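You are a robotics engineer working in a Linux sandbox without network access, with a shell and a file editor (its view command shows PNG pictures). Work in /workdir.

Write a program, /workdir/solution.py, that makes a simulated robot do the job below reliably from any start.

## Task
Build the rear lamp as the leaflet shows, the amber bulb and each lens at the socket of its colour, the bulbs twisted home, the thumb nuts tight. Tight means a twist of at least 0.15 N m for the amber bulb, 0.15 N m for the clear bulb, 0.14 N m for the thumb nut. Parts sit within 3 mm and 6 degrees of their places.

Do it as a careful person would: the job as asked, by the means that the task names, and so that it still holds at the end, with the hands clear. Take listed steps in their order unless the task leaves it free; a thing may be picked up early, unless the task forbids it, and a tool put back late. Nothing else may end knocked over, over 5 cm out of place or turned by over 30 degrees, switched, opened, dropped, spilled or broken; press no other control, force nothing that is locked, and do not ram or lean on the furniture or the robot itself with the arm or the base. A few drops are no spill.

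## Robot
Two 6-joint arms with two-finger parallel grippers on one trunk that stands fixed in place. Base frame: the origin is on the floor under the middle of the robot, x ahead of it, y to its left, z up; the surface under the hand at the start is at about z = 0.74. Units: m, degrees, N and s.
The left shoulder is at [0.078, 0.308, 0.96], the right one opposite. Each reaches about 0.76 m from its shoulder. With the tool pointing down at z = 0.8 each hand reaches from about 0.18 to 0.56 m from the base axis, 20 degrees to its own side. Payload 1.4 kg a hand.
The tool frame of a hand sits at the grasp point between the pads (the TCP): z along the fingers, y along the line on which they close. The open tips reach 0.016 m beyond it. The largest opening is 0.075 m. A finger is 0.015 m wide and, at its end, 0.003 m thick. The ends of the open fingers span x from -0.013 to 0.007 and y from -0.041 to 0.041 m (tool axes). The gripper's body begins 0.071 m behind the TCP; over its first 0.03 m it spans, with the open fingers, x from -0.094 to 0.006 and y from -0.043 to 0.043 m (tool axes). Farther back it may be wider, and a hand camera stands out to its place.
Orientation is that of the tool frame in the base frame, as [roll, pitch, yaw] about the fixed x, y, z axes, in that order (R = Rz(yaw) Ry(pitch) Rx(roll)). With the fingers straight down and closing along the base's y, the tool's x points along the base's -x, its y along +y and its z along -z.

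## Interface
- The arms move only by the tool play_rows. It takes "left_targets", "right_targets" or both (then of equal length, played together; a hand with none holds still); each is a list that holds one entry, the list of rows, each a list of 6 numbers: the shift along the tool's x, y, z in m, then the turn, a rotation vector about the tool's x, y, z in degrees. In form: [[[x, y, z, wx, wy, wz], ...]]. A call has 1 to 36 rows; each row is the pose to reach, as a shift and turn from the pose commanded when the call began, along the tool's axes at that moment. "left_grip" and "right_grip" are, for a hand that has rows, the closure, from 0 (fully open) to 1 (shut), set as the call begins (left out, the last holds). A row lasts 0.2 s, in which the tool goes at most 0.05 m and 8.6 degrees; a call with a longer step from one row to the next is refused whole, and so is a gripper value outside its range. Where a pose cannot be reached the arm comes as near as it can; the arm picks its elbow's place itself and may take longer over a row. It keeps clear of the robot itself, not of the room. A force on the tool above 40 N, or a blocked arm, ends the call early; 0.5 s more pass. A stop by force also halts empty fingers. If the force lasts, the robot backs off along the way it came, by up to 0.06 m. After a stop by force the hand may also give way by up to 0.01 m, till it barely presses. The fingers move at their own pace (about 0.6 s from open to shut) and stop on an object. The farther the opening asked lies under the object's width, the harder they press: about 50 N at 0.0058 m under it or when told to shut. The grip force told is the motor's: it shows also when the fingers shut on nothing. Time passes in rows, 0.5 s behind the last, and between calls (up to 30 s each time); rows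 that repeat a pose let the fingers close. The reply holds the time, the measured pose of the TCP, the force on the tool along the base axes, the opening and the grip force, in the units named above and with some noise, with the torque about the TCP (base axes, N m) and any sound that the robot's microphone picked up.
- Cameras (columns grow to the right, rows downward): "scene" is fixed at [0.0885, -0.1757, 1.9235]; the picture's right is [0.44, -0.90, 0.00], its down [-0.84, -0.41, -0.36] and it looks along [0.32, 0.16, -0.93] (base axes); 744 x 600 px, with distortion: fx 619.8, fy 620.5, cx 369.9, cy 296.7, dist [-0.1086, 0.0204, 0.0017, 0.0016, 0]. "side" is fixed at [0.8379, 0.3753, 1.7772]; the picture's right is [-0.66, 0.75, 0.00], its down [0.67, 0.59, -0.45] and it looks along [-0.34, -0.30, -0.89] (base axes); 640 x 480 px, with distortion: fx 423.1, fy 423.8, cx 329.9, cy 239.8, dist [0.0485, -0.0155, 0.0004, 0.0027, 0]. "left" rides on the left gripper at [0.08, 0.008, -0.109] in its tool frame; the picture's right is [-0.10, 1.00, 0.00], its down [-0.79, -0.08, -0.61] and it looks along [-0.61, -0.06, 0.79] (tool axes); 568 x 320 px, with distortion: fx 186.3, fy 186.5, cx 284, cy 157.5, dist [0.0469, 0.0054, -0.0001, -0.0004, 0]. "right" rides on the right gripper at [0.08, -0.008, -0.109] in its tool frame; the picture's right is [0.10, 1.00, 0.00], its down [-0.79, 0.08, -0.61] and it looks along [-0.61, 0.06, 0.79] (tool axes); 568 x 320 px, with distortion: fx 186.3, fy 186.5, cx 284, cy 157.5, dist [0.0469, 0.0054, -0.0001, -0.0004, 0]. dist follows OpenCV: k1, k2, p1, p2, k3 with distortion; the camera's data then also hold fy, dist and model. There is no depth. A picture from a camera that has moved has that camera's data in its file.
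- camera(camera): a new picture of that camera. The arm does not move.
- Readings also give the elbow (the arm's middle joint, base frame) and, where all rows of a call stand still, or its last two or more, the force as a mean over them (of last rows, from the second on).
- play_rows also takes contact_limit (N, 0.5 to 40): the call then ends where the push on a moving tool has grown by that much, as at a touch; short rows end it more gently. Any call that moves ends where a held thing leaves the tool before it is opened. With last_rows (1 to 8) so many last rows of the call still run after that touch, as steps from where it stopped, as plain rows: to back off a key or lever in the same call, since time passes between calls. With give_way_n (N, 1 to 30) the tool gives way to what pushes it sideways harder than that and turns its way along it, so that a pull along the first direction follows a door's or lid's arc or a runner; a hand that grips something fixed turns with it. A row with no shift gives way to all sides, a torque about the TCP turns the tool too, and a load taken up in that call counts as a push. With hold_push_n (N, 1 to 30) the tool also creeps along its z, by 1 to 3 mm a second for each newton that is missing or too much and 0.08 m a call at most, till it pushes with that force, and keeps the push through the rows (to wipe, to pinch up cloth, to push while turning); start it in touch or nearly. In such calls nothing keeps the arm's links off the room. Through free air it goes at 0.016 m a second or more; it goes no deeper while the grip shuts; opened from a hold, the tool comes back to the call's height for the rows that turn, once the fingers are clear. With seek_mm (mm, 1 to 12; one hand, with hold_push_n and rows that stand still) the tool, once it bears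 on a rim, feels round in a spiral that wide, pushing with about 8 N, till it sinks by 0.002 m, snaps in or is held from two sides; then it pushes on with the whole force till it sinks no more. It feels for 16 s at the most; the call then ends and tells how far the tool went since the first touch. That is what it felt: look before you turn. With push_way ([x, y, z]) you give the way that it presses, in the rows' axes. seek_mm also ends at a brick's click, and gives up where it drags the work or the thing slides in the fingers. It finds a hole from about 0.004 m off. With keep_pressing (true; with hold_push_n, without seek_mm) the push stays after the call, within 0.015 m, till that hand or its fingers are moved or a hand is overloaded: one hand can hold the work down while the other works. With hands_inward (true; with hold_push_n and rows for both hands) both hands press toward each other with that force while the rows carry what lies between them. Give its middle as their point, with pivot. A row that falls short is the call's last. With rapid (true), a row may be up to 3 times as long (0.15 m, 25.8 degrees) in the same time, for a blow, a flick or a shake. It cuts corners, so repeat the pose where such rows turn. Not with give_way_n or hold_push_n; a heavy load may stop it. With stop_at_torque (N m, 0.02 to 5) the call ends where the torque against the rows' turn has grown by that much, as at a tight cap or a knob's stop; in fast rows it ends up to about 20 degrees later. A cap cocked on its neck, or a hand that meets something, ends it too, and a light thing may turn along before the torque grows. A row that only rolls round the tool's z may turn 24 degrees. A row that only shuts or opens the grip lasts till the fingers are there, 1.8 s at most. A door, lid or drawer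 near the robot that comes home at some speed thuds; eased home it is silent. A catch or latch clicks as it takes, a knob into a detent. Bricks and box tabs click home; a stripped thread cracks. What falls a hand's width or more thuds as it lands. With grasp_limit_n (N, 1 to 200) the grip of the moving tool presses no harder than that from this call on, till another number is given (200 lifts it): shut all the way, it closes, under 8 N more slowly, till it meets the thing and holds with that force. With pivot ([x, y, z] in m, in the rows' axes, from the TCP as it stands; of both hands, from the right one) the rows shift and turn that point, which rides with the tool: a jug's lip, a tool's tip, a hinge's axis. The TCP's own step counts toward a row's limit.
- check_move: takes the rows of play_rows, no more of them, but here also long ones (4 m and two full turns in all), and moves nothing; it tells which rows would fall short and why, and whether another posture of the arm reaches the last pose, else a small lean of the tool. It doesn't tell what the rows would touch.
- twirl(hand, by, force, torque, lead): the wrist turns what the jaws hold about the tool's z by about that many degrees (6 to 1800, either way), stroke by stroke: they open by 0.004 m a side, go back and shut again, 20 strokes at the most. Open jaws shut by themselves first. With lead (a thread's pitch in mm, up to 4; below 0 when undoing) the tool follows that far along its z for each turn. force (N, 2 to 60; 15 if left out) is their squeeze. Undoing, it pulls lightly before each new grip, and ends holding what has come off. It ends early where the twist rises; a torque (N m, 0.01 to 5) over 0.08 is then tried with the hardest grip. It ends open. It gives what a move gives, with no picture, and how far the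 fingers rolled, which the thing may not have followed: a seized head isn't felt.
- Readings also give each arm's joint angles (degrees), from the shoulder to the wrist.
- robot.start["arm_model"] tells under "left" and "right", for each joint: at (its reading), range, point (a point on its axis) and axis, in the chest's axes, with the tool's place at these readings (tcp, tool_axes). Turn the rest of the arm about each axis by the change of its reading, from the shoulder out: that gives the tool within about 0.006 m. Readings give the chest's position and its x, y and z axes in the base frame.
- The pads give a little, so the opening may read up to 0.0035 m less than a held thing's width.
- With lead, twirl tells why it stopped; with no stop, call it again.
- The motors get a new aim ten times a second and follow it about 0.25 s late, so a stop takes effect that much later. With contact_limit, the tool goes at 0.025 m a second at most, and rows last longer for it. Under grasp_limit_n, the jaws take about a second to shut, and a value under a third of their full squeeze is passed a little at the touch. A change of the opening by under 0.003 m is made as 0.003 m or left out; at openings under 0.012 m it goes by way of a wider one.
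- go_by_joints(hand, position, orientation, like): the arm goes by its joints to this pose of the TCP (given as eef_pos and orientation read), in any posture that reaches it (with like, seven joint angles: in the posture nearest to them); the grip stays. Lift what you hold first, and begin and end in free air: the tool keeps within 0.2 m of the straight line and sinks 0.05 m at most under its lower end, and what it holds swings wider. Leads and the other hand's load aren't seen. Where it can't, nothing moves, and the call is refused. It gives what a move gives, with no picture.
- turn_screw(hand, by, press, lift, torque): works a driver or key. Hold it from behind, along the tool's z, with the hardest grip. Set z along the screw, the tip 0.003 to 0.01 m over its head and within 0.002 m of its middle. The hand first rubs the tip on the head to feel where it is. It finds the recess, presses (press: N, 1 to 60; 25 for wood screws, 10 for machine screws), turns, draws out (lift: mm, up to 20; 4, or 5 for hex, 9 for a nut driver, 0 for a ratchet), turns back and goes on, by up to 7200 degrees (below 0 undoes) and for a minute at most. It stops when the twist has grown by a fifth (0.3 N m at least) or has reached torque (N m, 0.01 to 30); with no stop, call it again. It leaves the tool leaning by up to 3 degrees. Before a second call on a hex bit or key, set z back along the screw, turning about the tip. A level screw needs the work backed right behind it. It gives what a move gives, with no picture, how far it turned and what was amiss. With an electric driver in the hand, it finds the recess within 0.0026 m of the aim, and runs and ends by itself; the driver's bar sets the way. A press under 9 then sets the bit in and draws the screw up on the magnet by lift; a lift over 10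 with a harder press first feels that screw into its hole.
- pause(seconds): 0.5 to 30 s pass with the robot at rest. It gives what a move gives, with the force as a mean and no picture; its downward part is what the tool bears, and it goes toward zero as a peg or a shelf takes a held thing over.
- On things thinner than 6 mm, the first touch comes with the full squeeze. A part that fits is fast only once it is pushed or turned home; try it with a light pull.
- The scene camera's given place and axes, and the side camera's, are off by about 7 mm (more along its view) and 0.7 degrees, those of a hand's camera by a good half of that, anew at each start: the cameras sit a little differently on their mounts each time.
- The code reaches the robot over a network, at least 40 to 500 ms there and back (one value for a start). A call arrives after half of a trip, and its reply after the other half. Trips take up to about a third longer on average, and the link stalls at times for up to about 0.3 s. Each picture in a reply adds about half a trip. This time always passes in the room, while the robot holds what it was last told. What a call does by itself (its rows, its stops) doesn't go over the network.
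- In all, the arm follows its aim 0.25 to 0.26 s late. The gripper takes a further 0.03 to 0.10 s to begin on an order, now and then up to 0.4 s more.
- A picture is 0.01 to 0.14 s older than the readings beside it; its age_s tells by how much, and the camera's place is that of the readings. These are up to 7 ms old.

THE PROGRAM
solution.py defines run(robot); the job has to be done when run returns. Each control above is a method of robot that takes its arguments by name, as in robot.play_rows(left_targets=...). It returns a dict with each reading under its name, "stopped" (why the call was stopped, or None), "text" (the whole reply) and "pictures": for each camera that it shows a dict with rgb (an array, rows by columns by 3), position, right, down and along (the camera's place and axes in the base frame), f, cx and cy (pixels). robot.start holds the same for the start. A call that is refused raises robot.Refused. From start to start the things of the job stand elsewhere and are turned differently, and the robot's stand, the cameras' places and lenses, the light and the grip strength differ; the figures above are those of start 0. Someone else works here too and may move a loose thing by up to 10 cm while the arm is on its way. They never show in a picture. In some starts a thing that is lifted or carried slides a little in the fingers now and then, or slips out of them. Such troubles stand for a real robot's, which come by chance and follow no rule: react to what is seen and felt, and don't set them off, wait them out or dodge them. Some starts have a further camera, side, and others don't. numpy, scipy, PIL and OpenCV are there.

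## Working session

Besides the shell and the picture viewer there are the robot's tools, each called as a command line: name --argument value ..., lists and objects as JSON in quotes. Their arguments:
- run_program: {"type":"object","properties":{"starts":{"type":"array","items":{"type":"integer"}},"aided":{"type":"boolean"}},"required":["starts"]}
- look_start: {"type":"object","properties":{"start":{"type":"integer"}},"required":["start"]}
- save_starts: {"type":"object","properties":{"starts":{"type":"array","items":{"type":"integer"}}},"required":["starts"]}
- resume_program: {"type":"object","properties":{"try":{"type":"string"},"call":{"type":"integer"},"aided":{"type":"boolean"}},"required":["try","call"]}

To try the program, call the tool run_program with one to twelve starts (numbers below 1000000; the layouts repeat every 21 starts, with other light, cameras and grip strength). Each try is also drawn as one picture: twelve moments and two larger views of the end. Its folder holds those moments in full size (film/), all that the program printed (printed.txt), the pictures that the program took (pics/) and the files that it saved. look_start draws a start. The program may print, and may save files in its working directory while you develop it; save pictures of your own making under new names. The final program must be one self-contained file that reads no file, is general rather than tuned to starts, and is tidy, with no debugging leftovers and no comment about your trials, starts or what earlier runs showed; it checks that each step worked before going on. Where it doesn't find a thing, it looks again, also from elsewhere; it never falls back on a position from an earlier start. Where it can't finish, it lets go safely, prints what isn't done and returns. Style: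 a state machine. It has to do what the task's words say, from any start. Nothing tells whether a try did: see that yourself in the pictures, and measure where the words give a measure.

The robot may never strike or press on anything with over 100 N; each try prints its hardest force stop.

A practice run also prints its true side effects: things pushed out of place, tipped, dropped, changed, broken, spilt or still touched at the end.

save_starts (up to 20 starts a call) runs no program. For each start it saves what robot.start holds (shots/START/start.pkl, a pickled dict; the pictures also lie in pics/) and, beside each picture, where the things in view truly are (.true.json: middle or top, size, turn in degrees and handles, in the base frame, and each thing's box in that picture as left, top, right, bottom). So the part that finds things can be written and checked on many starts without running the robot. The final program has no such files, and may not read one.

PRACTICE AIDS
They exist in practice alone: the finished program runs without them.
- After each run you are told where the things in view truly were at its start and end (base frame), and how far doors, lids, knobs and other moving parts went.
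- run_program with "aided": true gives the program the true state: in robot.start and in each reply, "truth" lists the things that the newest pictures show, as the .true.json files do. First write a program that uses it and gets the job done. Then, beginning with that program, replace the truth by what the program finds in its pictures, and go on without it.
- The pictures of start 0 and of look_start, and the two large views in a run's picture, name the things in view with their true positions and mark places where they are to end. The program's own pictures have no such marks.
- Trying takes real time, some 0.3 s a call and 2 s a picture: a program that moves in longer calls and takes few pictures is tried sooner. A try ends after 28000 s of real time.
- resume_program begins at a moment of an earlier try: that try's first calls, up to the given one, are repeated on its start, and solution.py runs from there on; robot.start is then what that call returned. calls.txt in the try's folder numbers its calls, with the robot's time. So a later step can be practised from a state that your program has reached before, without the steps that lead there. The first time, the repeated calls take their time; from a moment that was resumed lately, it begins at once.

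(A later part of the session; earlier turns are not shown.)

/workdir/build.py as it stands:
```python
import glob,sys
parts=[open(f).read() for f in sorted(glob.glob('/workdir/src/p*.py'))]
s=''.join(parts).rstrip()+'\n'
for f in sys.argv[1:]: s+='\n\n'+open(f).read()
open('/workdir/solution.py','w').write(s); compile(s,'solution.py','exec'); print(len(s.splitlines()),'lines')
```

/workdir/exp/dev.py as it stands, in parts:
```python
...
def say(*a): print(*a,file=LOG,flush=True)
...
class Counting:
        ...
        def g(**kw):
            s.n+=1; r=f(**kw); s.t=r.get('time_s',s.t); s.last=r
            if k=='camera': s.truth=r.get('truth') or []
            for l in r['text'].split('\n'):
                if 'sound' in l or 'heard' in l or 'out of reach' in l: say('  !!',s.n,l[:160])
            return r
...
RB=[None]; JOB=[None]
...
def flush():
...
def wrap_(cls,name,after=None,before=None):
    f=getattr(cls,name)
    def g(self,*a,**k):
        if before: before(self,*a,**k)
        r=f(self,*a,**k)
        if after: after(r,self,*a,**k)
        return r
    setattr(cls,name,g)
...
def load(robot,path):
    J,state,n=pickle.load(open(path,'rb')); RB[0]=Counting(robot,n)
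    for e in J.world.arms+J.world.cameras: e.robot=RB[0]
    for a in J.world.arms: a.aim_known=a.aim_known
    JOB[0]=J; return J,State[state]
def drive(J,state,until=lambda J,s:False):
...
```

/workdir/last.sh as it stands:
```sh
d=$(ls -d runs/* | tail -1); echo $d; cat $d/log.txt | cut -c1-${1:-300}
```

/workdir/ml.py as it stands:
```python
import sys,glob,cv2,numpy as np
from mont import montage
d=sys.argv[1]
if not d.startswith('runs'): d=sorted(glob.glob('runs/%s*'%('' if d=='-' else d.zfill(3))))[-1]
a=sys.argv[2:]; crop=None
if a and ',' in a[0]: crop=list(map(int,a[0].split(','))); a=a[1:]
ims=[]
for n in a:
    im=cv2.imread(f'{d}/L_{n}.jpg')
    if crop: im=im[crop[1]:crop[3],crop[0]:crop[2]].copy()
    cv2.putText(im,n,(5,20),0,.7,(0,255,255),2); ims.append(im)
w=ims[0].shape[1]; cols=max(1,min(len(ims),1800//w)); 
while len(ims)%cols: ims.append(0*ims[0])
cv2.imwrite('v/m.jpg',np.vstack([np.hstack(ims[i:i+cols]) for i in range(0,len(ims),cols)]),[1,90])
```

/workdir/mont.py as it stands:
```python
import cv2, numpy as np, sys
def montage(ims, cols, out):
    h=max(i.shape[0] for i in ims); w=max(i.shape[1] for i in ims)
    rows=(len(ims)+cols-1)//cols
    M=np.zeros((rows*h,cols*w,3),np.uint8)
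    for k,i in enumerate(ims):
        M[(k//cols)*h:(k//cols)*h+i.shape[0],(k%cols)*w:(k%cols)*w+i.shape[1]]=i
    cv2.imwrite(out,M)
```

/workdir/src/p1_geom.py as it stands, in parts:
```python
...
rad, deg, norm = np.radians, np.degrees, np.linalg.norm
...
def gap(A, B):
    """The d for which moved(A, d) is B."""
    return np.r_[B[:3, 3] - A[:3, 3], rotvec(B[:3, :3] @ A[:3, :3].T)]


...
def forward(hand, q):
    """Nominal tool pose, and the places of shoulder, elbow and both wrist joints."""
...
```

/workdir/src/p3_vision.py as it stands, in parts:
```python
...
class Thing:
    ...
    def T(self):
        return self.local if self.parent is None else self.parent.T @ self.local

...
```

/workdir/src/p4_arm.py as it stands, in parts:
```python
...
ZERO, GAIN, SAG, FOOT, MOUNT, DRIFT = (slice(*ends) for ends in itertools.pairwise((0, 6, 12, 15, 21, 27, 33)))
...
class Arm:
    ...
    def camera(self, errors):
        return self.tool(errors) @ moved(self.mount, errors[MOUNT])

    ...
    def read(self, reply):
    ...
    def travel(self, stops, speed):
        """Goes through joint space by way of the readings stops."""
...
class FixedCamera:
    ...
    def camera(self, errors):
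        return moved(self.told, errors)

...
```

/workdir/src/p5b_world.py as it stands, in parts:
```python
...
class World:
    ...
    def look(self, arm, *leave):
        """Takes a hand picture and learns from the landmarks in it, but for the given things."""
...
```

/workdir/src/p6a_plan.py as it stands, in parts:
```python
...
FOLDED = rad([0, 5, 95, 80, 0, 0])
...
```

```bash
cd /workdir && sh last.sh 200 | awk '/^FETCH/{f=1} f' | head -64
```

```text
FETCH reflector @82 t174
  pick reflector [477.5  95.2 756. ] left cost 1.8 lean 10 pitch 10 -> [374.1  29.5 751.1]
  L87 housing 0.85/366e[0,-1,0] | seal 1.00/301e[-1,-3,0] | refl 0.88/40e[-1,-2,0] | refl 0.83/83e[-1,-2,0] | refl 0.72~0.72/156e[-2,-1,0]
  L89 housing 0.79/392e[0,-1,0] | seal 1.00/271e[-1,-3,0] | refl 0.80/40e[-1,-2,0] | refl 0.81/78e[-1,-2,0] | refl 0.70~0.77/169e[-2,-1,0]
  settled [-0.2 -0.8  1.1] 2
  shut 53.1 11.9 z41
  L97 refl 0.78~0.78/130e[-1,-4,-1]t1/1
FIT reflector @97 t205
  L99 housing 0.91/174e[-1,-2,0] | refl 0.68~0.68/129e[-1,-1,0]t1/0
  L101 housing 0.90/180e[-1,-2,0] | refl 0.62~0.60/129e[-2,-1,1]
  settled [-0.8 -0.6 -1.9] 4
  release reflector off [ 1.  -0.5  1.9] tilt 0.4 F [ 0.8 -0.7  2.7]
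CHECK reflector @108 t225
  L111 housing 0.86/216e[0,-4,0] | refl? 0.63>0.85/153e[0,-4,1]
  L113 housing 0.91/318e[-1,-4,0] | refl? 0.53>0.78/152e[-2,-3,1]
  L115 housing 0.87/218e[-2,-3,0] | refl 0.74/187e[-1,-2,0] | refl? 0.62>0.81/158e[-2,-2,1]
  ** check: the reflector is not seated
RECOVER reflector @115 t234
INSPECT reflector @117 t237
  L122 housing 0.92/421e[-5,-5,0] | refl 0.14>0.99/24e[16,9,-1]t0/57
FETCH reflector @122 t254
  pick reflector [578.7  92.3 756. ] left cost 2.7 lean 25 pitch 25 -> [407.5 -37.8 751.4]
  L127 seal? 0.00/318e[-6,-2,0] | refl? 0.25/127e[-4,-2,0] | refl 0.19>0.99/28e[-6,-13,2]t0/39
FETCH reflector @128 t272
  pick reflector [574.6  -3.  755.6] right cost 2.7 lean 30 pitch 30 -> [368.2  26.3 751.4]
  L133 refl? 0.20/51e[47,-4,2]t0/39 | refl 0.73~0.78/154e[-5,-2,0]
  L135 seal 0.94/175e[-6,-2,0] | refl? 0.20/23e[47,-4,2]t0/39 | refl 0.66~0.93/151e[-4,-2,0]
  settled [-2.6 -1.7 -6.2] 4
  shut 52.8 11.5 z33
  L145 refl 0.58~0.43/112e[-4,-1,1]t1/1
FIT reflector @145 t307
  ** fit: there is no way to bring the reflector to its seat
RECOVER reflector @145 t307
  L148 refl? 0.24/28e[47,-4,2]t0/39 | refl 0.62~0.61/113e[-4,-2,1]t1/1
  release reflector off [0.  0.  2.2] tilt 0.4 F [-0.2  0.8  1.6]
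  L152 refl? 0.28/27e[47,-4,2]t0/39 | refl 0.77~0.87/148e[-4,-3,0]
FETCH reflector @152 t317
  pick reflector [581.6 -14.6 756.2] right cost 2.7 lean 30 pitch 30 -> [368.5  26.6 751.4]
  L155 refl? 0.10/102e[47,-4,2]t0/39 | refl 0.74~0.78/165e[-5,-3,0]
  L157 refl? 0.34/29e[47,-4,2]t0/39 | refl 0.73~0.89/154e[-5,-3,0]
  settled [-0.1  0.3 -1.4] 3
  shut 52.8 11.5 z37
  L165 refl? 0.53~0.52/114e[-4,-1,2]t1/1
FIT reflector @165 t338
  L167 refl? 0.00/16e[16,9,-1]t0/57 | housing 0.88/399e[-5,-3,0] | refl 0.63~0.63/114e[-5,-3,0]t1/1
  settled [ 0.3 -0.5 -0.2] 0
  L169 refl? 0.00/0e[16,9,-1]t0/57 | housing 0.75~0.74/418e[-4,-2,0] | refl 0.73~0.71/111e[-4,-2,0]t1/0
  stir [ 0.8  2.  11. ] [-1.  -1.6  9.9]
  release reflector off [-0.7  2.3  7.5] tilt 0.8 F [-5.2 -5.7  6.4]
CHECK reflector @173 t359
  L176 housing 0.93/400e[-3,-1,0] | refl? 0.70/24e[15,8,-1]t0/57 | refl? 0.43>0.68/149e[-4,-2,0]
  L178 housing 0.88/229e[-3,-2,0] | refl? 0.32/57e[15,8,-1]t0/57 | refl? 0.00/34e[47,-4,2]t0/39 | refl? 0.47>0.84/153e[-5,-2,0]
  L180 housing 0.86/292e[-5,-3,0] | refl 0.84/25e[15,8,-1]t0/58 | refl? 0.46>0.74/170e[-6,-3,0]
  ** check: the reflector is not seated
RECOVER reflector @180 t369
INSPECT reflector @182 t372
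  L184 housing 0.92/430e[-6,-4,0] | refl 0.74/24e[14,6,-1]t0/58 | refl 0.37>0.86/14e[2,22,-1]t0/61
FETCH reflector @184 t374
  pick reflector [577.1  81.8 757.5] right cost 7.7 lean 48 pitch 60 -> [367.3  25.1 751.3]
  L187 seal 0.94/233e[-7,-4,0] | refl? 0.02>0.54/36e[46,-5,2]t0/39
  ** fetch: the reflector is not where it was
RECOVER reflector @187 t381
INSPECT reflector @189 t386
  L194 housing 0.80/203e[-3,-4,0] | seal 0.99/303e[-7,-4,0] | refl? 0.00>0.31/108e[46,-6,2]t0/39
```

```bash
cd /workdir && python3 ml.py 30 250,0,850,480 111 113 115 122 127 135 176 178 180
```

```text
(no output)
```

View /workdir/v/m.jpg

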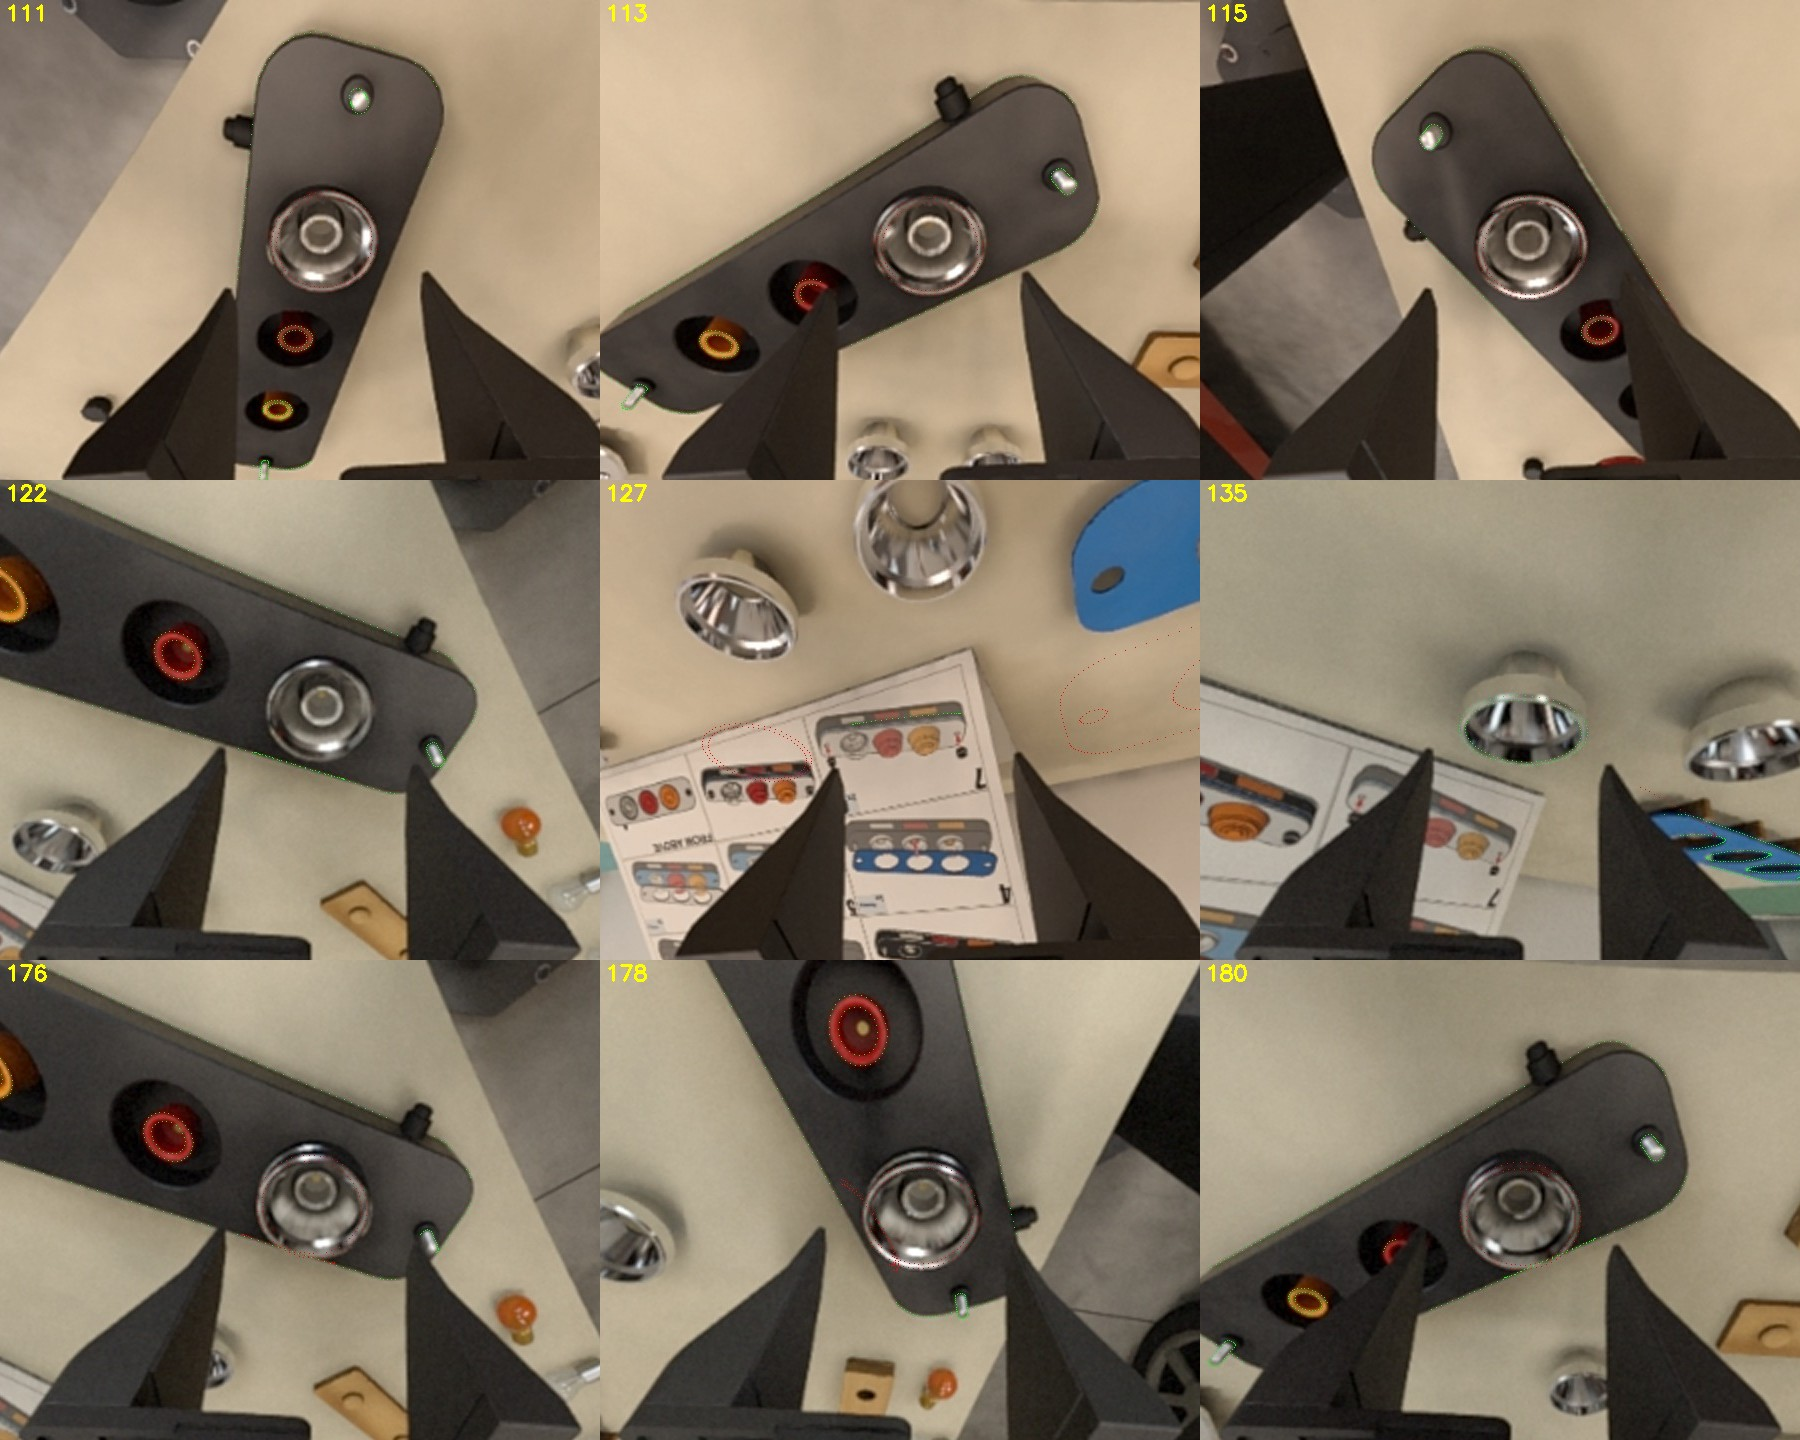

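```bash
cd /workdir && sed -n '121,129p' runs/030_start0/calls.txt | cut -c1-420; ls runs/030_start0/pics | head -100 | tr '\n' ' '
```

```text
121 253.6 s play_rows
122 253.7 s camera
123 261.4 s play_rows
124 265.4 s play_rows
125 266.8 s play_rows
126 269.8 s play_rows
127 269.9 s camera
128 272.4 s play_rows
129 279.0 s play_rows
000_left.json 000_left.png 000_right.json 000_right.png 000_scene.json 000_scene.png 000_side.json 000_side.png 003_left.json 003_left.png 007_right.json 007_right.png 008_scene.json 008_scene.png 012_left.json 012_left.png 015_left.json 015_left.png 017_left.json 017_left.png 020_left.json 020_left.png 026_right.json 026_right.png 028_right.json 028_right.png 031_right.json 031_right.png 033_right.json 033_right.png 036_scene.json 036_scene.png 040_right.json 040_right.png 042_right.json 042_right.png 045_right.json 045_right.png 047_right.json 047_right.png 049_right.json 049_right.png 052_right.json 052_right.png 058_left.json 058_left.png 060_left.json 060_left.png 063_left.json 063_left.png 070_right.json 070_right.png 084_left.json 084_left.png 090_right.json 090_right.png 103_right.json 103_right.png 110_left.json 110_left.png 112_left.json 112_left.png 121_left.json 121_left.png 123_left.json 123_left.png 125_left.json 125_left.png 137_left.json 137_left.png 139_left.json 139_left.png 141_left.json 141_left.png 150_right.json 150_right.png 156_left.json 156_left.png 163_right.json 163_right.png 165_right.json 165_right.png 176_right.json 176_right.png 179_right.json 179_right.png 184_right.json 184_right.png 187_right.json 187_right.png 189_right.json 189_right.png 198_right.json 198_right.png 200_right.json 200_right.png 202_right.json 202_right.png 210_right.json 210_right.png 
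```

```bash
cd /workdir && cat > exp/y.py <<'E'
def run(robot):
    J,state=load(robot,'/workdir/runs/030_start0/ck_122.pkl')
    def after(r,a,*x,**k): say('   play',RB[0].n,a.hand,deg(a.q),'aim',deg(a.aim),RB[0].last[a.hand+'_joint angles'],a.force)
    wrap_(Arm,'play',after)
    wrap_(Arm,'picture',lambda v,a:say('   pic',list(RB[0].last.keys()),RB[0].last.get(a.hand+'_joint angles'),gap(forward(a.hand,a.q)[0]@a.mount,v.told)*1e3,deg(a.errors[:6]),a.errors[FOOT]*1e3))
    drive(J,state,lambda J,s:RB[0].n>126)
E
python3 build.py exp/dev.py exp/y.py
```

```text
2323 lines
```

resume_program --try "runs/030_start0" --call 122 --aided true

```text
start 0: the program ran to its end; ended at 269 s after 5 calls; force stops 0; side effects: none; picture: runs/031_start0/film.png
truly, at the start (base frame, m): lamp housing middle [0.462, -0.117, 0.764], turned 173.0 degrees; reflector bowl middle [0.479, 0.098, 0.756], turned -64.0 degrees; amber lens middle [0.442, -0.479, 0.759], turned 168.0 degrees; reflector bowl middle [0.584, 0.096, 0.756], turned 13.0 degrees; red lens middle [0.444, -0.245, 0.759], turned 2.0 degrees; reflector bowl middle [0.579, -0.001, 0.756], turned -159.0 degrees; clear lens middle [0.427, -0.356, 0.759], turned -78.0 degrees; blue seal middle [0.65, 0.306, 0.758], turned -89.0 degrees; chrome bezel middle [0.584, -0.371, 0.76], turned -100.0 degrees; amber bulb middle [0.326, 0.207, 0.751], turned 19.0 degrees; clear bulb middle [0.314, 0.299, 0.751], turned 114.0 degrees; clear bulb middle [0.319, 0.421, 0.751], turned 124.0 degrees; thumb nut middle [0.36, -0.216, 0.747], turned -160.0 degrees; thumb nut middle [0.349, -0.401, 0.747], turned 122.0 degrees; bulb block middle [0.383, 0.276, 0.748], turned -90.0 degrees; reflector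 block middle [0.478, 0.306, 0.747], turned -90.0 degrees
truly, at the end (base frame, m): lamp housing middle [0.407, -0.037, 0.764], turned 122.0 degrees; reflector bowl middle [0.374, 0.029, 0.764], turned -73.0 degrees; amber lens middle [0.442, -0.479, 0.759], turned 168.0 degrees; reflector bowl middle [0.584, 0.096, 0.756], turned 13.0 degrees; red lens middle [0.444, -0.245, 0.759], turned 2.0 degrees; reflector bowl middle [0.579, -0.001, 0.756], turned -159.0 degrees; clear lens middle [0.427, -0.356, 0.759], turned -78.0 degrees; blue seal middle [0.65, 0.306, 0.758], turned -89.0 degrees; chrome bezel middle [0.584, -0.371, 0.76], turned -100.0 degrees; amber bulb middle [0.326, 0.207, 0.751], turned 19.0 degrees; clear bulb middle [0.314, 0.299, 0.751], turned 114.0 degrees; clear bulb middle [0.319, 0.421, 0.751], turned 124.0 degrees; thumb nut middle [0.36, -0.216, 0.747], turned -160.0 degrees; thumb nut middle [0.349, -0.401, 0.747], turned 122.0 degrees; seal rest middle [0.65, 0.306, 0.748], turned -89.0 degrees; leaflet middle [0.771, -0.122, 0.873], turned -91.0 degrees
fetch: the reflector is not where it was
```

```bash
cd /workdir && sh last.sh 600
```

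```text
runs/031_start0
FETCH reflector @122 t0
  pick reflector [578.7  92.3 756. ] left cost 2.7 lean 25 pitch 25 -> [407.5 -37.8 751.4]
   play 123 right [-89.6   5.1  94.9  80.5   0.1   0.2] aim [-90.2   4.2  95.4  80.6  -0.4   0.4] [-89.6, 5.1, 0.0, 94.9, 80.5, 90.1, 0.2] [ 0.2 -2.9  1.4]
   play 124 left [-21.4   5.4  95.3  80.3   0.1   1.4] aim [-21.7   5.7  94.5  80.6  -0.5   0.6] [21.3, 5.3, 0.0, 95.3, 80.3, 89.9, -1.5] [-1.5  1.3 -1.8]
   play 125 left [-21.2   5.3  95.4  80.2   0.1   1.5] aim [-21.4   5.4  95.3  80.3   0.1   1.4] [21.2, 5.3, 0.0, 95.4, 80.2, 89.9, -1.5] [ 2.7 -0.3  0.9]
   play 126 left [-21.9  69.3  31.7  60.4  -2.4  -0.8] aim [-21.8  69.3  33.   57.7  -3.   -1.5] [21.9, 69.4, 0.0, 31.5, 60.6, 92.4, 0.9] [-5.7  1.9 -1.2]
   pic ['stopped', 'text', 'taken', 'truth', 'pictures'] None [ 1.3 -0.2 -3.   0.2  0.2 -0.5] [ 0.9  0.3 -0.5 -5.4  2.5  0.5] [-29.6  -3.2   0.1   2.2  -9.9   0. ]
  L127 seal? 0.00/316e[-5,-5,0] | refl? 0.25/125e[-4,-4,0] | refl? 0.14>0.49/31e[-5,-4,0]
  ** fetch: the reflector is not where it was
END RECOVER calls 127 t 269.2 real 5 cpu 2 setbacks 2
```

```bash
cd /workdir && cat > exp/y.py <<'E'
def run(robot):
    J,state=load(robot,'/workdir/runs/030_start0/ck_122.pkl')
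    def after(r,a,*x,**k): say('   play',RB[0].n,a.hand,deg(a.q),'aim',deg(a.aim),RB[0].last[a.hand+'_joint angles'],a.force,RB[0].last['text'][:300])
    wrap_(Arm,'play',after,lambda a,aims,*x,**k:say(deg(np.array(aims)[-8:])))
    wrap_(Arm,'picture',lambda v,a:say('   pic',RB[0].last['text'],RB[0].last['taken'],{k:v for k,v in RB[0].last['pictures'][a.hand].items() if k!='rgb'},v.T[:3,3]*1e3,v.T[:3,2]*100))
    drive(J,state,lambda J,s:RB[0].n>126)
    a=J.hands.arm
    for i in range(2):
        a.read(RB[0].pause(seconds=1)); say(deg(a.q)); J.world.look(a); flush()
E
python3 build.py exp/dev.py exp/y.py
```

```text
2326 lines
```

resume_program --try "runs/030_start0" --call 122 --aided true

```text
start 0: the program ran to its end; ended at 274 s after 9 calls; force stops 0; side effects: none; picture: runs/032_start0/film.png
truly, at the start (base frame, m): lamp housing middle [0.462, -0.117, 0.764], turned 173.0 degrees; reflector bowl middle [0.479, 0.098, 0.756], turned -64.0 degrees; amber lens middle [0.442, -0.479, 0.759], turned 168.0 degrees; reflector bowl middle [0.584, 0.096, 0.756], turned 13.0 degrees; red lens middle [0.444, -0.245, 0.759], turned 2.0 degrees; reflector bowl middle [0.579, -0.001, 0.756], turned -159.0 degrees; clear lens middle [0.427, -0.356, 0.759], turned -78.0 degrees; blue seal middle [0.65, 0.306, 0.758], turned -89.0 degrees; chrome bezel middle [0.584, -0.371, 0.76], turned -100.0 degrees; amber bulb middle [0.326, 0.207, 0.751], turned 19.0 degrees; clear bulb middle [0.314, 0.299, 0.751], turned 114.0 degrees; clear bulb middle [0.319, 0.421, 0.751], turned 124.0 degrees; thumb nut middle [0.36, -0.216, 0.747], turned -160.0 degrees; thumb nut middle [0.349, -0.401, 0.747], turned 122.0 degrees; bulb block middle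 [0.383, 0.276, 0.748], turned -90.0 degrees; reflector block middle [0.478, 0.306, 0.747], turned -90.0 degrees
truly, at the end (base frame, m): lamp housing middle [0.407, -0.037, 0.764], turned 122.0 degrees; reflector bowl middle [0.374, 0.029, 0.764], turned -73.0 degrees; amber lens middle [0.442, -0.479, 0.759], turned 168.0 degrees; reflector bowl middle [0.531, 0.087, 0.756], turned 13.0 degrees; red lens middle [0.444, -0.245, 0.759], turned 2.0 degrees; reflector bowl middle [0.579, -0.001, 0.756], turned -159.0 degrees; clear lens middle [0.427, -0.356, 0.759], turned -78.0 degrees; blue seal middle [0.65, 0.306, 0.758], turned -89.0 degrees; chrome bezel middle [0.584, -0.371, 0.76], turned -100.0 degrees; amber bulb middle [0.326, 0.207, 0.751], turned 19.0 degrees; clear bulb middle [0.314, 0.299, 0.751], turned 114.0 degrees; clear bulb middle [0.319, 0.421, 0.751], turned 124.0 degrees; thumb nut middle [0.36, -0.216, 0.747], turned -160.0 degrees; thumb nut middle [0.349, -0.401, 0.747], turned 122.0 degrees; seal rest middle [0.65, 0.306, 0.748], turned -89.0 degrees; reflector block middle [0.478, 0.306, 0.747], turned -90.0 degrees
fetch: the reflector is not where it was
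```

```bash
cd /workdir && sh last.sh 500 | tail -n 24; python3 ml.py - 250,0,850,480 127 129
```

```text
 [-21.4  50.4  51.5  64.2  -2.3  -0.8]
 [-21.4  56.7  45.3  62.   -2.5  -1.1]
 [-21.4  63.   39.2  59.9  -2.8  -1.3]
 [-21.4  67.2  35.1  58.4  -2.9  -1.4]
 [-21.4  69.3  33.   57.7  -3.   -1.5]]
   play 126 left [-21.8  70.4  30.   60.6  -2.6  -1.1] aim [-21.4  69.3  33.   57.7  -3.   -1.5] [21.8, 70.3, 0.0, 30.2, 60.5, 92.6, 1.1] [ 5.4 -2.   1.5] time_s: 268.6
left_eef_pos: [0.5796, 0.0994, 0.8218]
left_orientation: [177.8, 19.0, 159.4]
left_contact_force: [5.4, -2.0, 1.5]
left_moment: [0.02, 0.08, -0.06]
left_grip_width: 0.069
left_gripper_force: 0.0
left_joint angles: [21.8, 70.3, 0.0, 30.2, 60.5, 92.6, 1.1]
left_elbow: [0.3091, 0.2, 1.048
   pic taken  {'position': array([0.5, 0.1, 0.9]), 'right': array([0.4, 0.9, 0.1]), 'down': array([ 0.5, -0.3,  0.8]), 'along': array([ 0.8, -0.3, -0.6]), 'f': 186.3, 'cx': 284.0, 'cy': 157.5, 'fy': 186.5, 'dist': array([ 0.,  0., -0., -0.,  0.]), 'model': 'radial', 'age_s': 0.043} [459.1 140.2 890.9] [ 80.4 -36.2 -47.1]
  L127 seal? 0.00/313e[-5,-5,0] | refl? 0.27/128e[-4,-4,0] | refl? 0.18>0.52/32e[-5,-4,0]
  ** fetch: the reflector is not where it was
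END RECOVER calls 127 t 268.6 real 6 cpu 2 setbacks 2
[-21.8  71.2  30.4  59.6  -2.6  -1.2]
   pic taken  {'position': array([0.5, 0.1, 0.9]), 'right': array([0.4, 0.9, 0.1]), 'down': array([ 0.5, -0.3,  0.8]), 'along': array([ 0.8, -0.3, -0.6]), 'f': 186.3, 'cx': 284.0, 'cy': 157.5, 'fy': 186.5, 'dist': array([ 0.,  0., -0., -0.,  0.]), 'model': 'radial', 'age_s': 0.018} [460.1 139.7 882.3] [ 80.4 -36.  -47.3]
  L129 seal 0.95/308e[-7,-4,0] | refl 0.74/117e[-5,-4,0]
[-21.8  71.2  30.5  59.6  -2.6  -1.2]
   pic taken  {'position': array([0.5, 0.1, 0.9]), 'right': array([0.4, 0.9, 0.1]), 'down': array([ 0.5, -0.3,  0.8]), 'along': array([ 0.8, -0.3, -0.6]), 'f': 186.3, 'cx': 284.0, 'cy': 157.5, 'fy': 186.5, 'dist': array([ 0.,  0., -0., -0.,  0.]), 'model': 'radial', 'age_s': 0.045} [450.7 140.5 881.3] [ 80.4 -35.9 -47.4]
  L131 seal 0.99/308e[-7,-4,0] | refl 0.77/112e[-5,-4,0]
```

View /workdir/v/m.jpg

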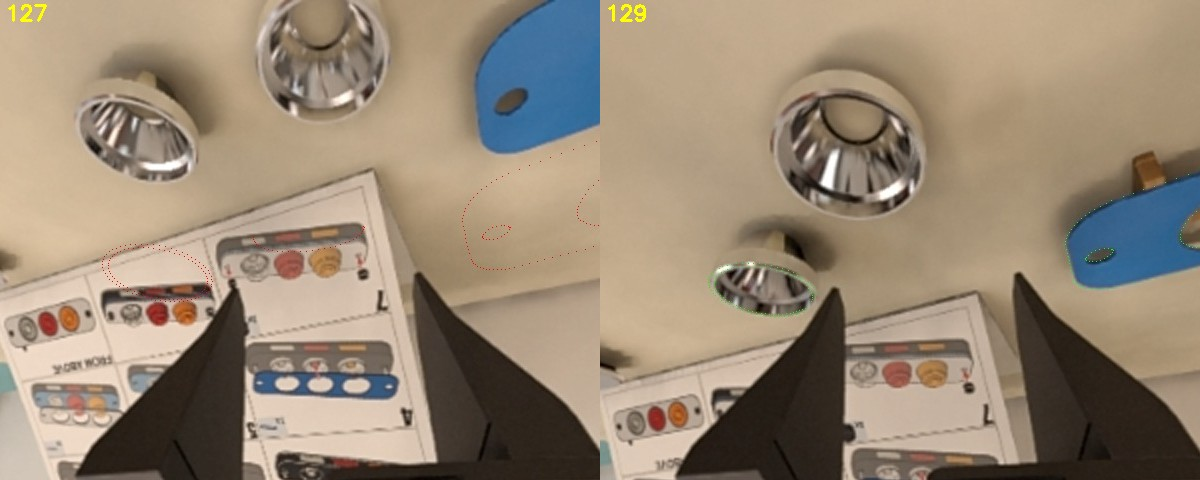

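```bash
cd /workdir && cat > exp/y.py <<'E'
def run(robot):
    J,state=load(robot,'/workdir/runs/030_start0/ck_122.pkl')
    wrap_(Arm,'picture',lambda v,a:say('   pic',RB[0].last['pictures'][a.hand]['age_s'],gap(forward(a.hand,a.q)[0]@a.mount,v.told)*1e3))
    drive(J,state,lambda J,s:RB[0].n>126)
    a=J.hands.arm; g=a.q.copy()
    for i in range(3): J.world.look(a); flush()
    for sp in (0.2,0.2,0.12):
        a.travel([np.r_[g[0],FOLDED[1:]]],0.2); a.travel([g],sp); say('speed',sp,deg(a.q-g))
        for i in range(3): J.world.look(a); flush()
E
python3 build.py exp/dev.py exp/y.py
```

```text
2326 lines
```

resume_program --try "runs/030_start0" --call 122

```text
start 0: the program ran to its end; ended at 294 s after 23 calls; force stops 0; side effects: none; picture: runs/033_start0/film.png
truly, at the start (base frame, m): lamp housing middle [0.462, -0.117, 0.764], turned 173.0 degrees; reflector bowl middle [0.479, 0.098, 0.756], turned -64.0 degrees; amber lens middle [0.442, -0.479, 0.759], turned 168.0 degrees; reflector bowl middle [0.584, 0.096, 0.756], turned 13.0 degrees; red lens middle [0.444, -0.245, 0.759], turned 2.0 degrees; reflector bowl middle [0.579, -0.001, 0.756], turned -159.0 degrees; clear lens middle [0.427, -0.356, 0.759], turned -78.0 degrees; blue seal middle [0.65, 0.306, 0.758], turned -89.0 degrees; chrome bezel middle [0.584, -0.371, 0.76], turned -100.0 degrees; amber bulb middle [0.326, 0.207, 0.751], turned 19.0 degrees; clear bulb middle [0.314, 0.299, 0.751], turned 114.0 degrees; clear bulb middle [0.319, 0.421, 0.751], turned 124.0 degrees; thumb nut middle [0.36, -0.216, 0.747], turned -160.0 degrees; thumb nut middle [0.349, -0.401, 0.747], turned 122.0 degrees; bulb block middle [0.383, 0.276, 0.748], turned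 -90.0 degrees; reflector block middle [0.478, 0.306, 0.747], turned -90.0 degrees
truly, at the end (base frame, m): lamp housing middle [0.407, -0.037, 0.764], turned 122.0 degrees; reflector bowl middle [0.374, 0.029, 0.764], turned -73.0 degrees; amber lens middle [0.442, -0.479, 0.759], turned 168.0 degrees; reflector bowl middle [0.531, 0.087, 0.756], turned 13.0 degrees; red lens middle [0.444, -0.245, 0.759], turned 2.0 degrees; reflector bowl middle [0.579, -0.001, 0.756], turned -159.0 degrees; clear lens middle [0.427, -0.356, 0.759], turned -78.0 degrees; blue seal middle [0.65, 0.306, 0.758], turned -89.0 degrees; chrome bezel middle [0.584, -0.371, 0.76], turned -100.0 degrees; amber bulb middle [0.326, 0.207, 0.751], turned 19.0 degrees; clear bulb middle [0.314, 0.299, 0.751], turned 114.0 degrees; clear bulb middle [0.319, 0.421, 0.751], turned 124.0 degrees; thumb nut middle [0.36, -0.216, 0.747], turned -160.0 degrees; thumb nut middle [0.349, -0.401, 0.747], turned 122.0 degrees; seal rest middle [0.65, 0.306, 0.748], turned -89.0 degrees; reflector block middle [0.478, 0.306, 0.747], turned -90.0 degrees
fetch: the reflector is not where it was
```

```bash
cd /workdir && sh last.sh 200 | tail -n 34
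```

```text
runs/033_start0
FETCH reflector @122 t0
  pick reflector [578.7  92.3 756. ] left cost 2.7 lean 25 pitch 25 -> [407.5 -37.8 751.4]
   pic 0.024 [ 1.4 -0.3 -3.3 -1.7 -0.9 -1.1]
  L127 seal? 0.00/317 | refl? 0.21/124 | refl? 0.17>0.53/32
  ** fetch: the reflector is not where it was
END RECOVER calls 127 t 269.2 real 6 cpu 2 setbacks 2
   pic 0.041 [  5.1  -1.9  -6.2  -8.4 -19.6  -0.8]
  L128 seal? 0.03/316 | refl? 0.05/125
   pic 0.04 [  5.2  -1.9  -6.2  -8.5 -19.9  -0.8]
  L129 seal? 0.02/317 | refl? 0.13/124
   pic 0.032 [  5.2  -1.9  -6.3  -8.5 -20.   -0.8]
  L130 seal 0.97/312 | refl? 0.69/126
speed 0.2 [-0.2  0.5 -0.2  0.8 -0.1 -0.2]
   pic 0.016 [  2.2  -0.7   1.6  -6.6 -14.3  -0.8]
  L133 seal? 0.00/308 | refl? 0.29/117
   pic 0.029 [  3.6  -1.2   0.4 -10.  -23.3  -0.7]
  L134 seal? 0.00/308 | refl? 0.12/111
   pic 0.028 [  4.   -1.3   0.  -10.9 -25.6  -0.8]
  L135 seal? 0.03/308 | refl? 0.05/111
speed 0.2 [-0.3 -0.5  1.7 -0.2  0.  -0. ]
   pic 0.045 [ 1.   0.3 -2.4  0.1  2.4 -1.2]
  L138 seal? 0.00/309 | refl? 0.21/106
   pic 0.034 [  5.7  -1.9   0.5 -12.4 -27.8  -0.9]
  L139 seal? 0.00/309 | refl? 0.13/107
   pic 0.023 [  5.7  -1.9   0.5 -12.5 -28.1  -0.9]
  L140 seal? 0.04/309 | refl? 0.07/109
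speed 0.12 [-0.3  1.3 -2.2  1.2 -0.2 -0. ]
   pic 0.027 [ 0.6  0.2 -0.3 -2.3 -1.2 -1.8]
  L143 seal? 0.00/305 | refl? 0.09/125
   pic 0.039 [  2.4  -0.5  -1.2  -6.2 -11.4  -1.8]
  L144 seal? 0.00/305 | refl? 0.04/124
   pic 0.038 [  2.6  -0.6  -1.4  -6.7 -12.6  -1.8]
  L145 seal? 0.04/305 | refl? 0.03/126
```

```bash
cd /workdir && python3 ml.py - 250,0,850,420 127 128 129 130 133 135 143 144 145; grep -n "" runs/033_start0/calls.txt | tail -n 24 | tr '\n' ';'
```

```text
122:122 253.7 s camera;123:123 260.7 s play_rows;124:124 264.8 s play_rows;125:125 266.1 s play_rows;126:126 269.2 s play_rows;127:127 269.3 s camera;128:128 270.4 s camera;129:129 270.7 s camera;130:130 271.1 s camera;131:131 274.3 s play_rows;132:132 277.4 s play_rows;133:133 277.6 s camera;134:134 277.8 s camera;135:135 278.1 s camera;136:136 281.4 s play_rows;137:137 284.4 s play_rows;138:138 284.5 s camera;139:139 285.0 s camera;140:140 285.3 s camera;141:141 288.5 s play_rows;142:142 292.7 s play_rows;143:143 292.8 s camera;144:144 293.1 s camera;145:145 293.4 s camera;
```

View /workdir/v/m.jpg

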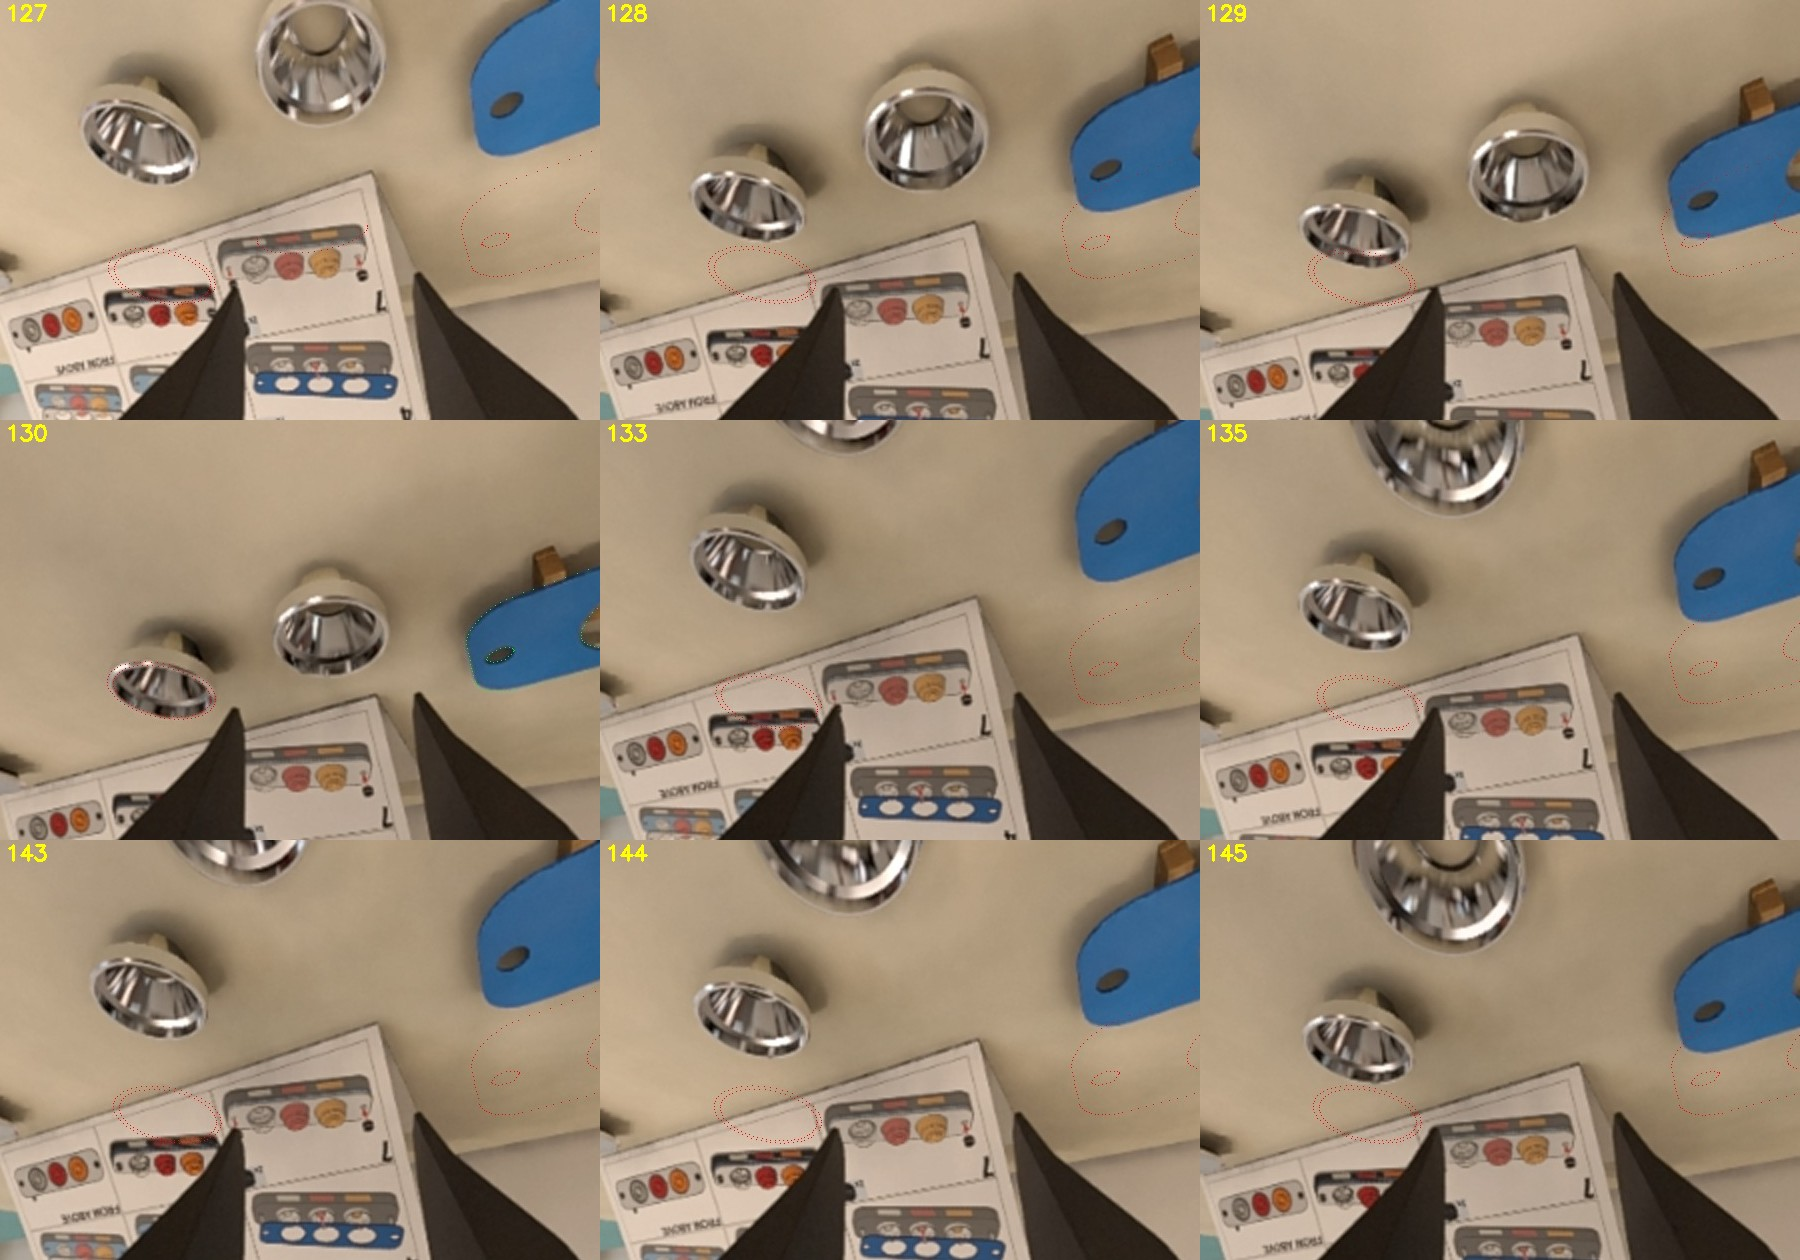

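```bash
cd /workdir && cat > exp/y.py <<'E'
def run(robot):
    J,state=load(robot,'/workdir/runs/030_start0/ck_122.pkl')
    drive(J,state,lambda J,s:RB[0].n>126)
    a=J.hands.arm; g=a.q.copy(); R=RB[0]
    a.travel([np.r_[g[0],FOLDED[1:]]],0.2); a.travel([g],0.2); say(R.last['text'])
    ims=[R.camera(camera='side')['pictures']['side']['rgb']]
    say(R.pause(seconds=3)['text'])
    ims+=[R.camera(camera='side')['pictures']['side']['rgb']]
    cv2.imwrite('/workdir/v/m.jpg',cv2.resize(np.hstack([i[60:400,200:600,::-1] for i in ims]),None,fx=2,fy=2))
E
python3 build.py exp/dev.py exp/y.py
```

```text
2326 lines
```

resume_program --try "runs/030_start0" --call 122

```text
start 0: the program ran to its end; ended at 282 s after 11 calls; force stops 0; side effects: none; picture: runs/034_start0/film.png
truly, at the start (base frame, m): lamp housing middle [0.462, -0.117, 0.764], turned 173.0 degrees; reflector bowl middle [0.479, 0.098, 0.756], turned -64.0 degrees; amber lens middle [0.442, -0.479, 0.759], turned 168.0 degrees; reflector bowl middle [0.584, 0.096, 0.756], turned 13.0 degrees; red lens middle [0.444, -0.245, 0.759], turned 2.0 degrees; reflector bowl middle [0.579, -0.001, 0.756], turned -159.0 degrees; clear lens middle [0.427, -0.356, 0.759], turned -78.0 degrees; blue seal middle [0.65, 0.306, 0.758], turned -89.0 degrees; chrome bezel middle [0.584, -0.371, 0.76], turned -100.0 degrees; amber bulb middle [0.326, 0.207, 0.751], turned 19.0 degrees; clear bulb middle [0.314, 0.299, 0.751], turned 114.0 degrees; clear bulb middle [0.319, 0.421, 0.751], turned 124.0 degrees; thumb nut middle [0.36, -0.216, 0.747], turned -160.0 degrees; thumb nut middle [0.349, -0.401, 0.747], turned 122.0 degrees; bulb block middle [0.383, 0.276, 0.748], turned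 -90.0 degrees; reflector block middle [0.478, 0.306, 0.747], turned -90.0 degrees
truly, at the end (base frame, m): lamp housing middle [0.407, -0.037, 0.764], turned 122.0 degrees; reflector bowl middle [0.374, 0.029, 0.764], turned -73.0 degrees; amber lens middle [0.442, -0.479, 0.759], turned 168.0 degrees; reflector bowl middle [0.531, 0.087, 0.756], turned 13.0 degrees; red lens middle [0.444, -0.245, 0.759], turned 2.0 degrees; reflector bowl middle [0.579, -0.001, 0.756], turned -159.0 degrees; clear lens middle [0.427, -0.356, 0.759], turned -78.0 degrees; blue seal middle [0.65, 0.306, 0.758], turned -89.0 degrees; chrome bezel middle [0.584, -0.371, 0.76], turned -100.0 degrees; amber bulb middle [0.326, 0.207, 0.751], turned 19.0 degrees; clear bulb middle [0.314, 0.299, 0.751], turned 114.0 degrees; clear bulb middle [0.319, 0.421, 0.751], turned 124.0 degrees; thumb nut middle [0.36, -0.216, 0.747], turned -160.0 degrees; thumb nut middle [0.349, -0.401, 0.747], turned 122.0 degrees; reflector block middle [0.478, 0.306, 0.747], turned -90.0 degrees; seal rest middle [0.65, 0.306, 0.748], turned -89.0 degrees
```

```bash
cd /workdir && sh last.sh 200 | grep -v right_ | tail -n 24
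```

```text
time_s: 277.5
left_eef_pos: [0.5584, 0.1073, 0.8461]
left_orientation: [177.6, 16.1, 159.0]
left_contact_force: [-4.1, 2.5, -0.2]
left_moment: [-0.01, 0.06, -0.03]
left_grip_width: 0.069
left_gripper_force: 0.0
left_joint angles: [21.9, 64.6, 0.0, 35.6, 63.8, 92.7, 0.9]
left_elbow: [0.3001, 0.2039, 1.0729]
left joints allow a turn about the tool's z of: [120.0, -120.0]
chest position: [0.0, -0.0003, 0.96]
chest axes: [[1.0, 0.0, 0.0], [0.0, 1.0, 0.0], [0.0, 0.0, 1.0]]
time_s: 281.3
left_eef_pos: [0.565, 0.1048, 0.8498]
left_orientation: [177.5, 17.8, 159.0]
left_contact_force: [0.9, -1.0, 2.0]
left_mean force: [0.46, 0.06, 1.7]
left_moment: [0.01, 0.05, -0.06]
left_grip_width: 0.069
left_gripper_force: 0.1
left_joint angles: [21.9, 64.6, 0.0, 34.9, 62.7, 92.8, 0.9]
left_elbow: [0.3001, 0.203, 1.0731]
chest position: [0.0, -0.0003, 0.96]
chest axes: [[1.0, 0.0, 0.0], [0.0, 1.0, 0.0], [0.0, 0.0, 1.0]]
```

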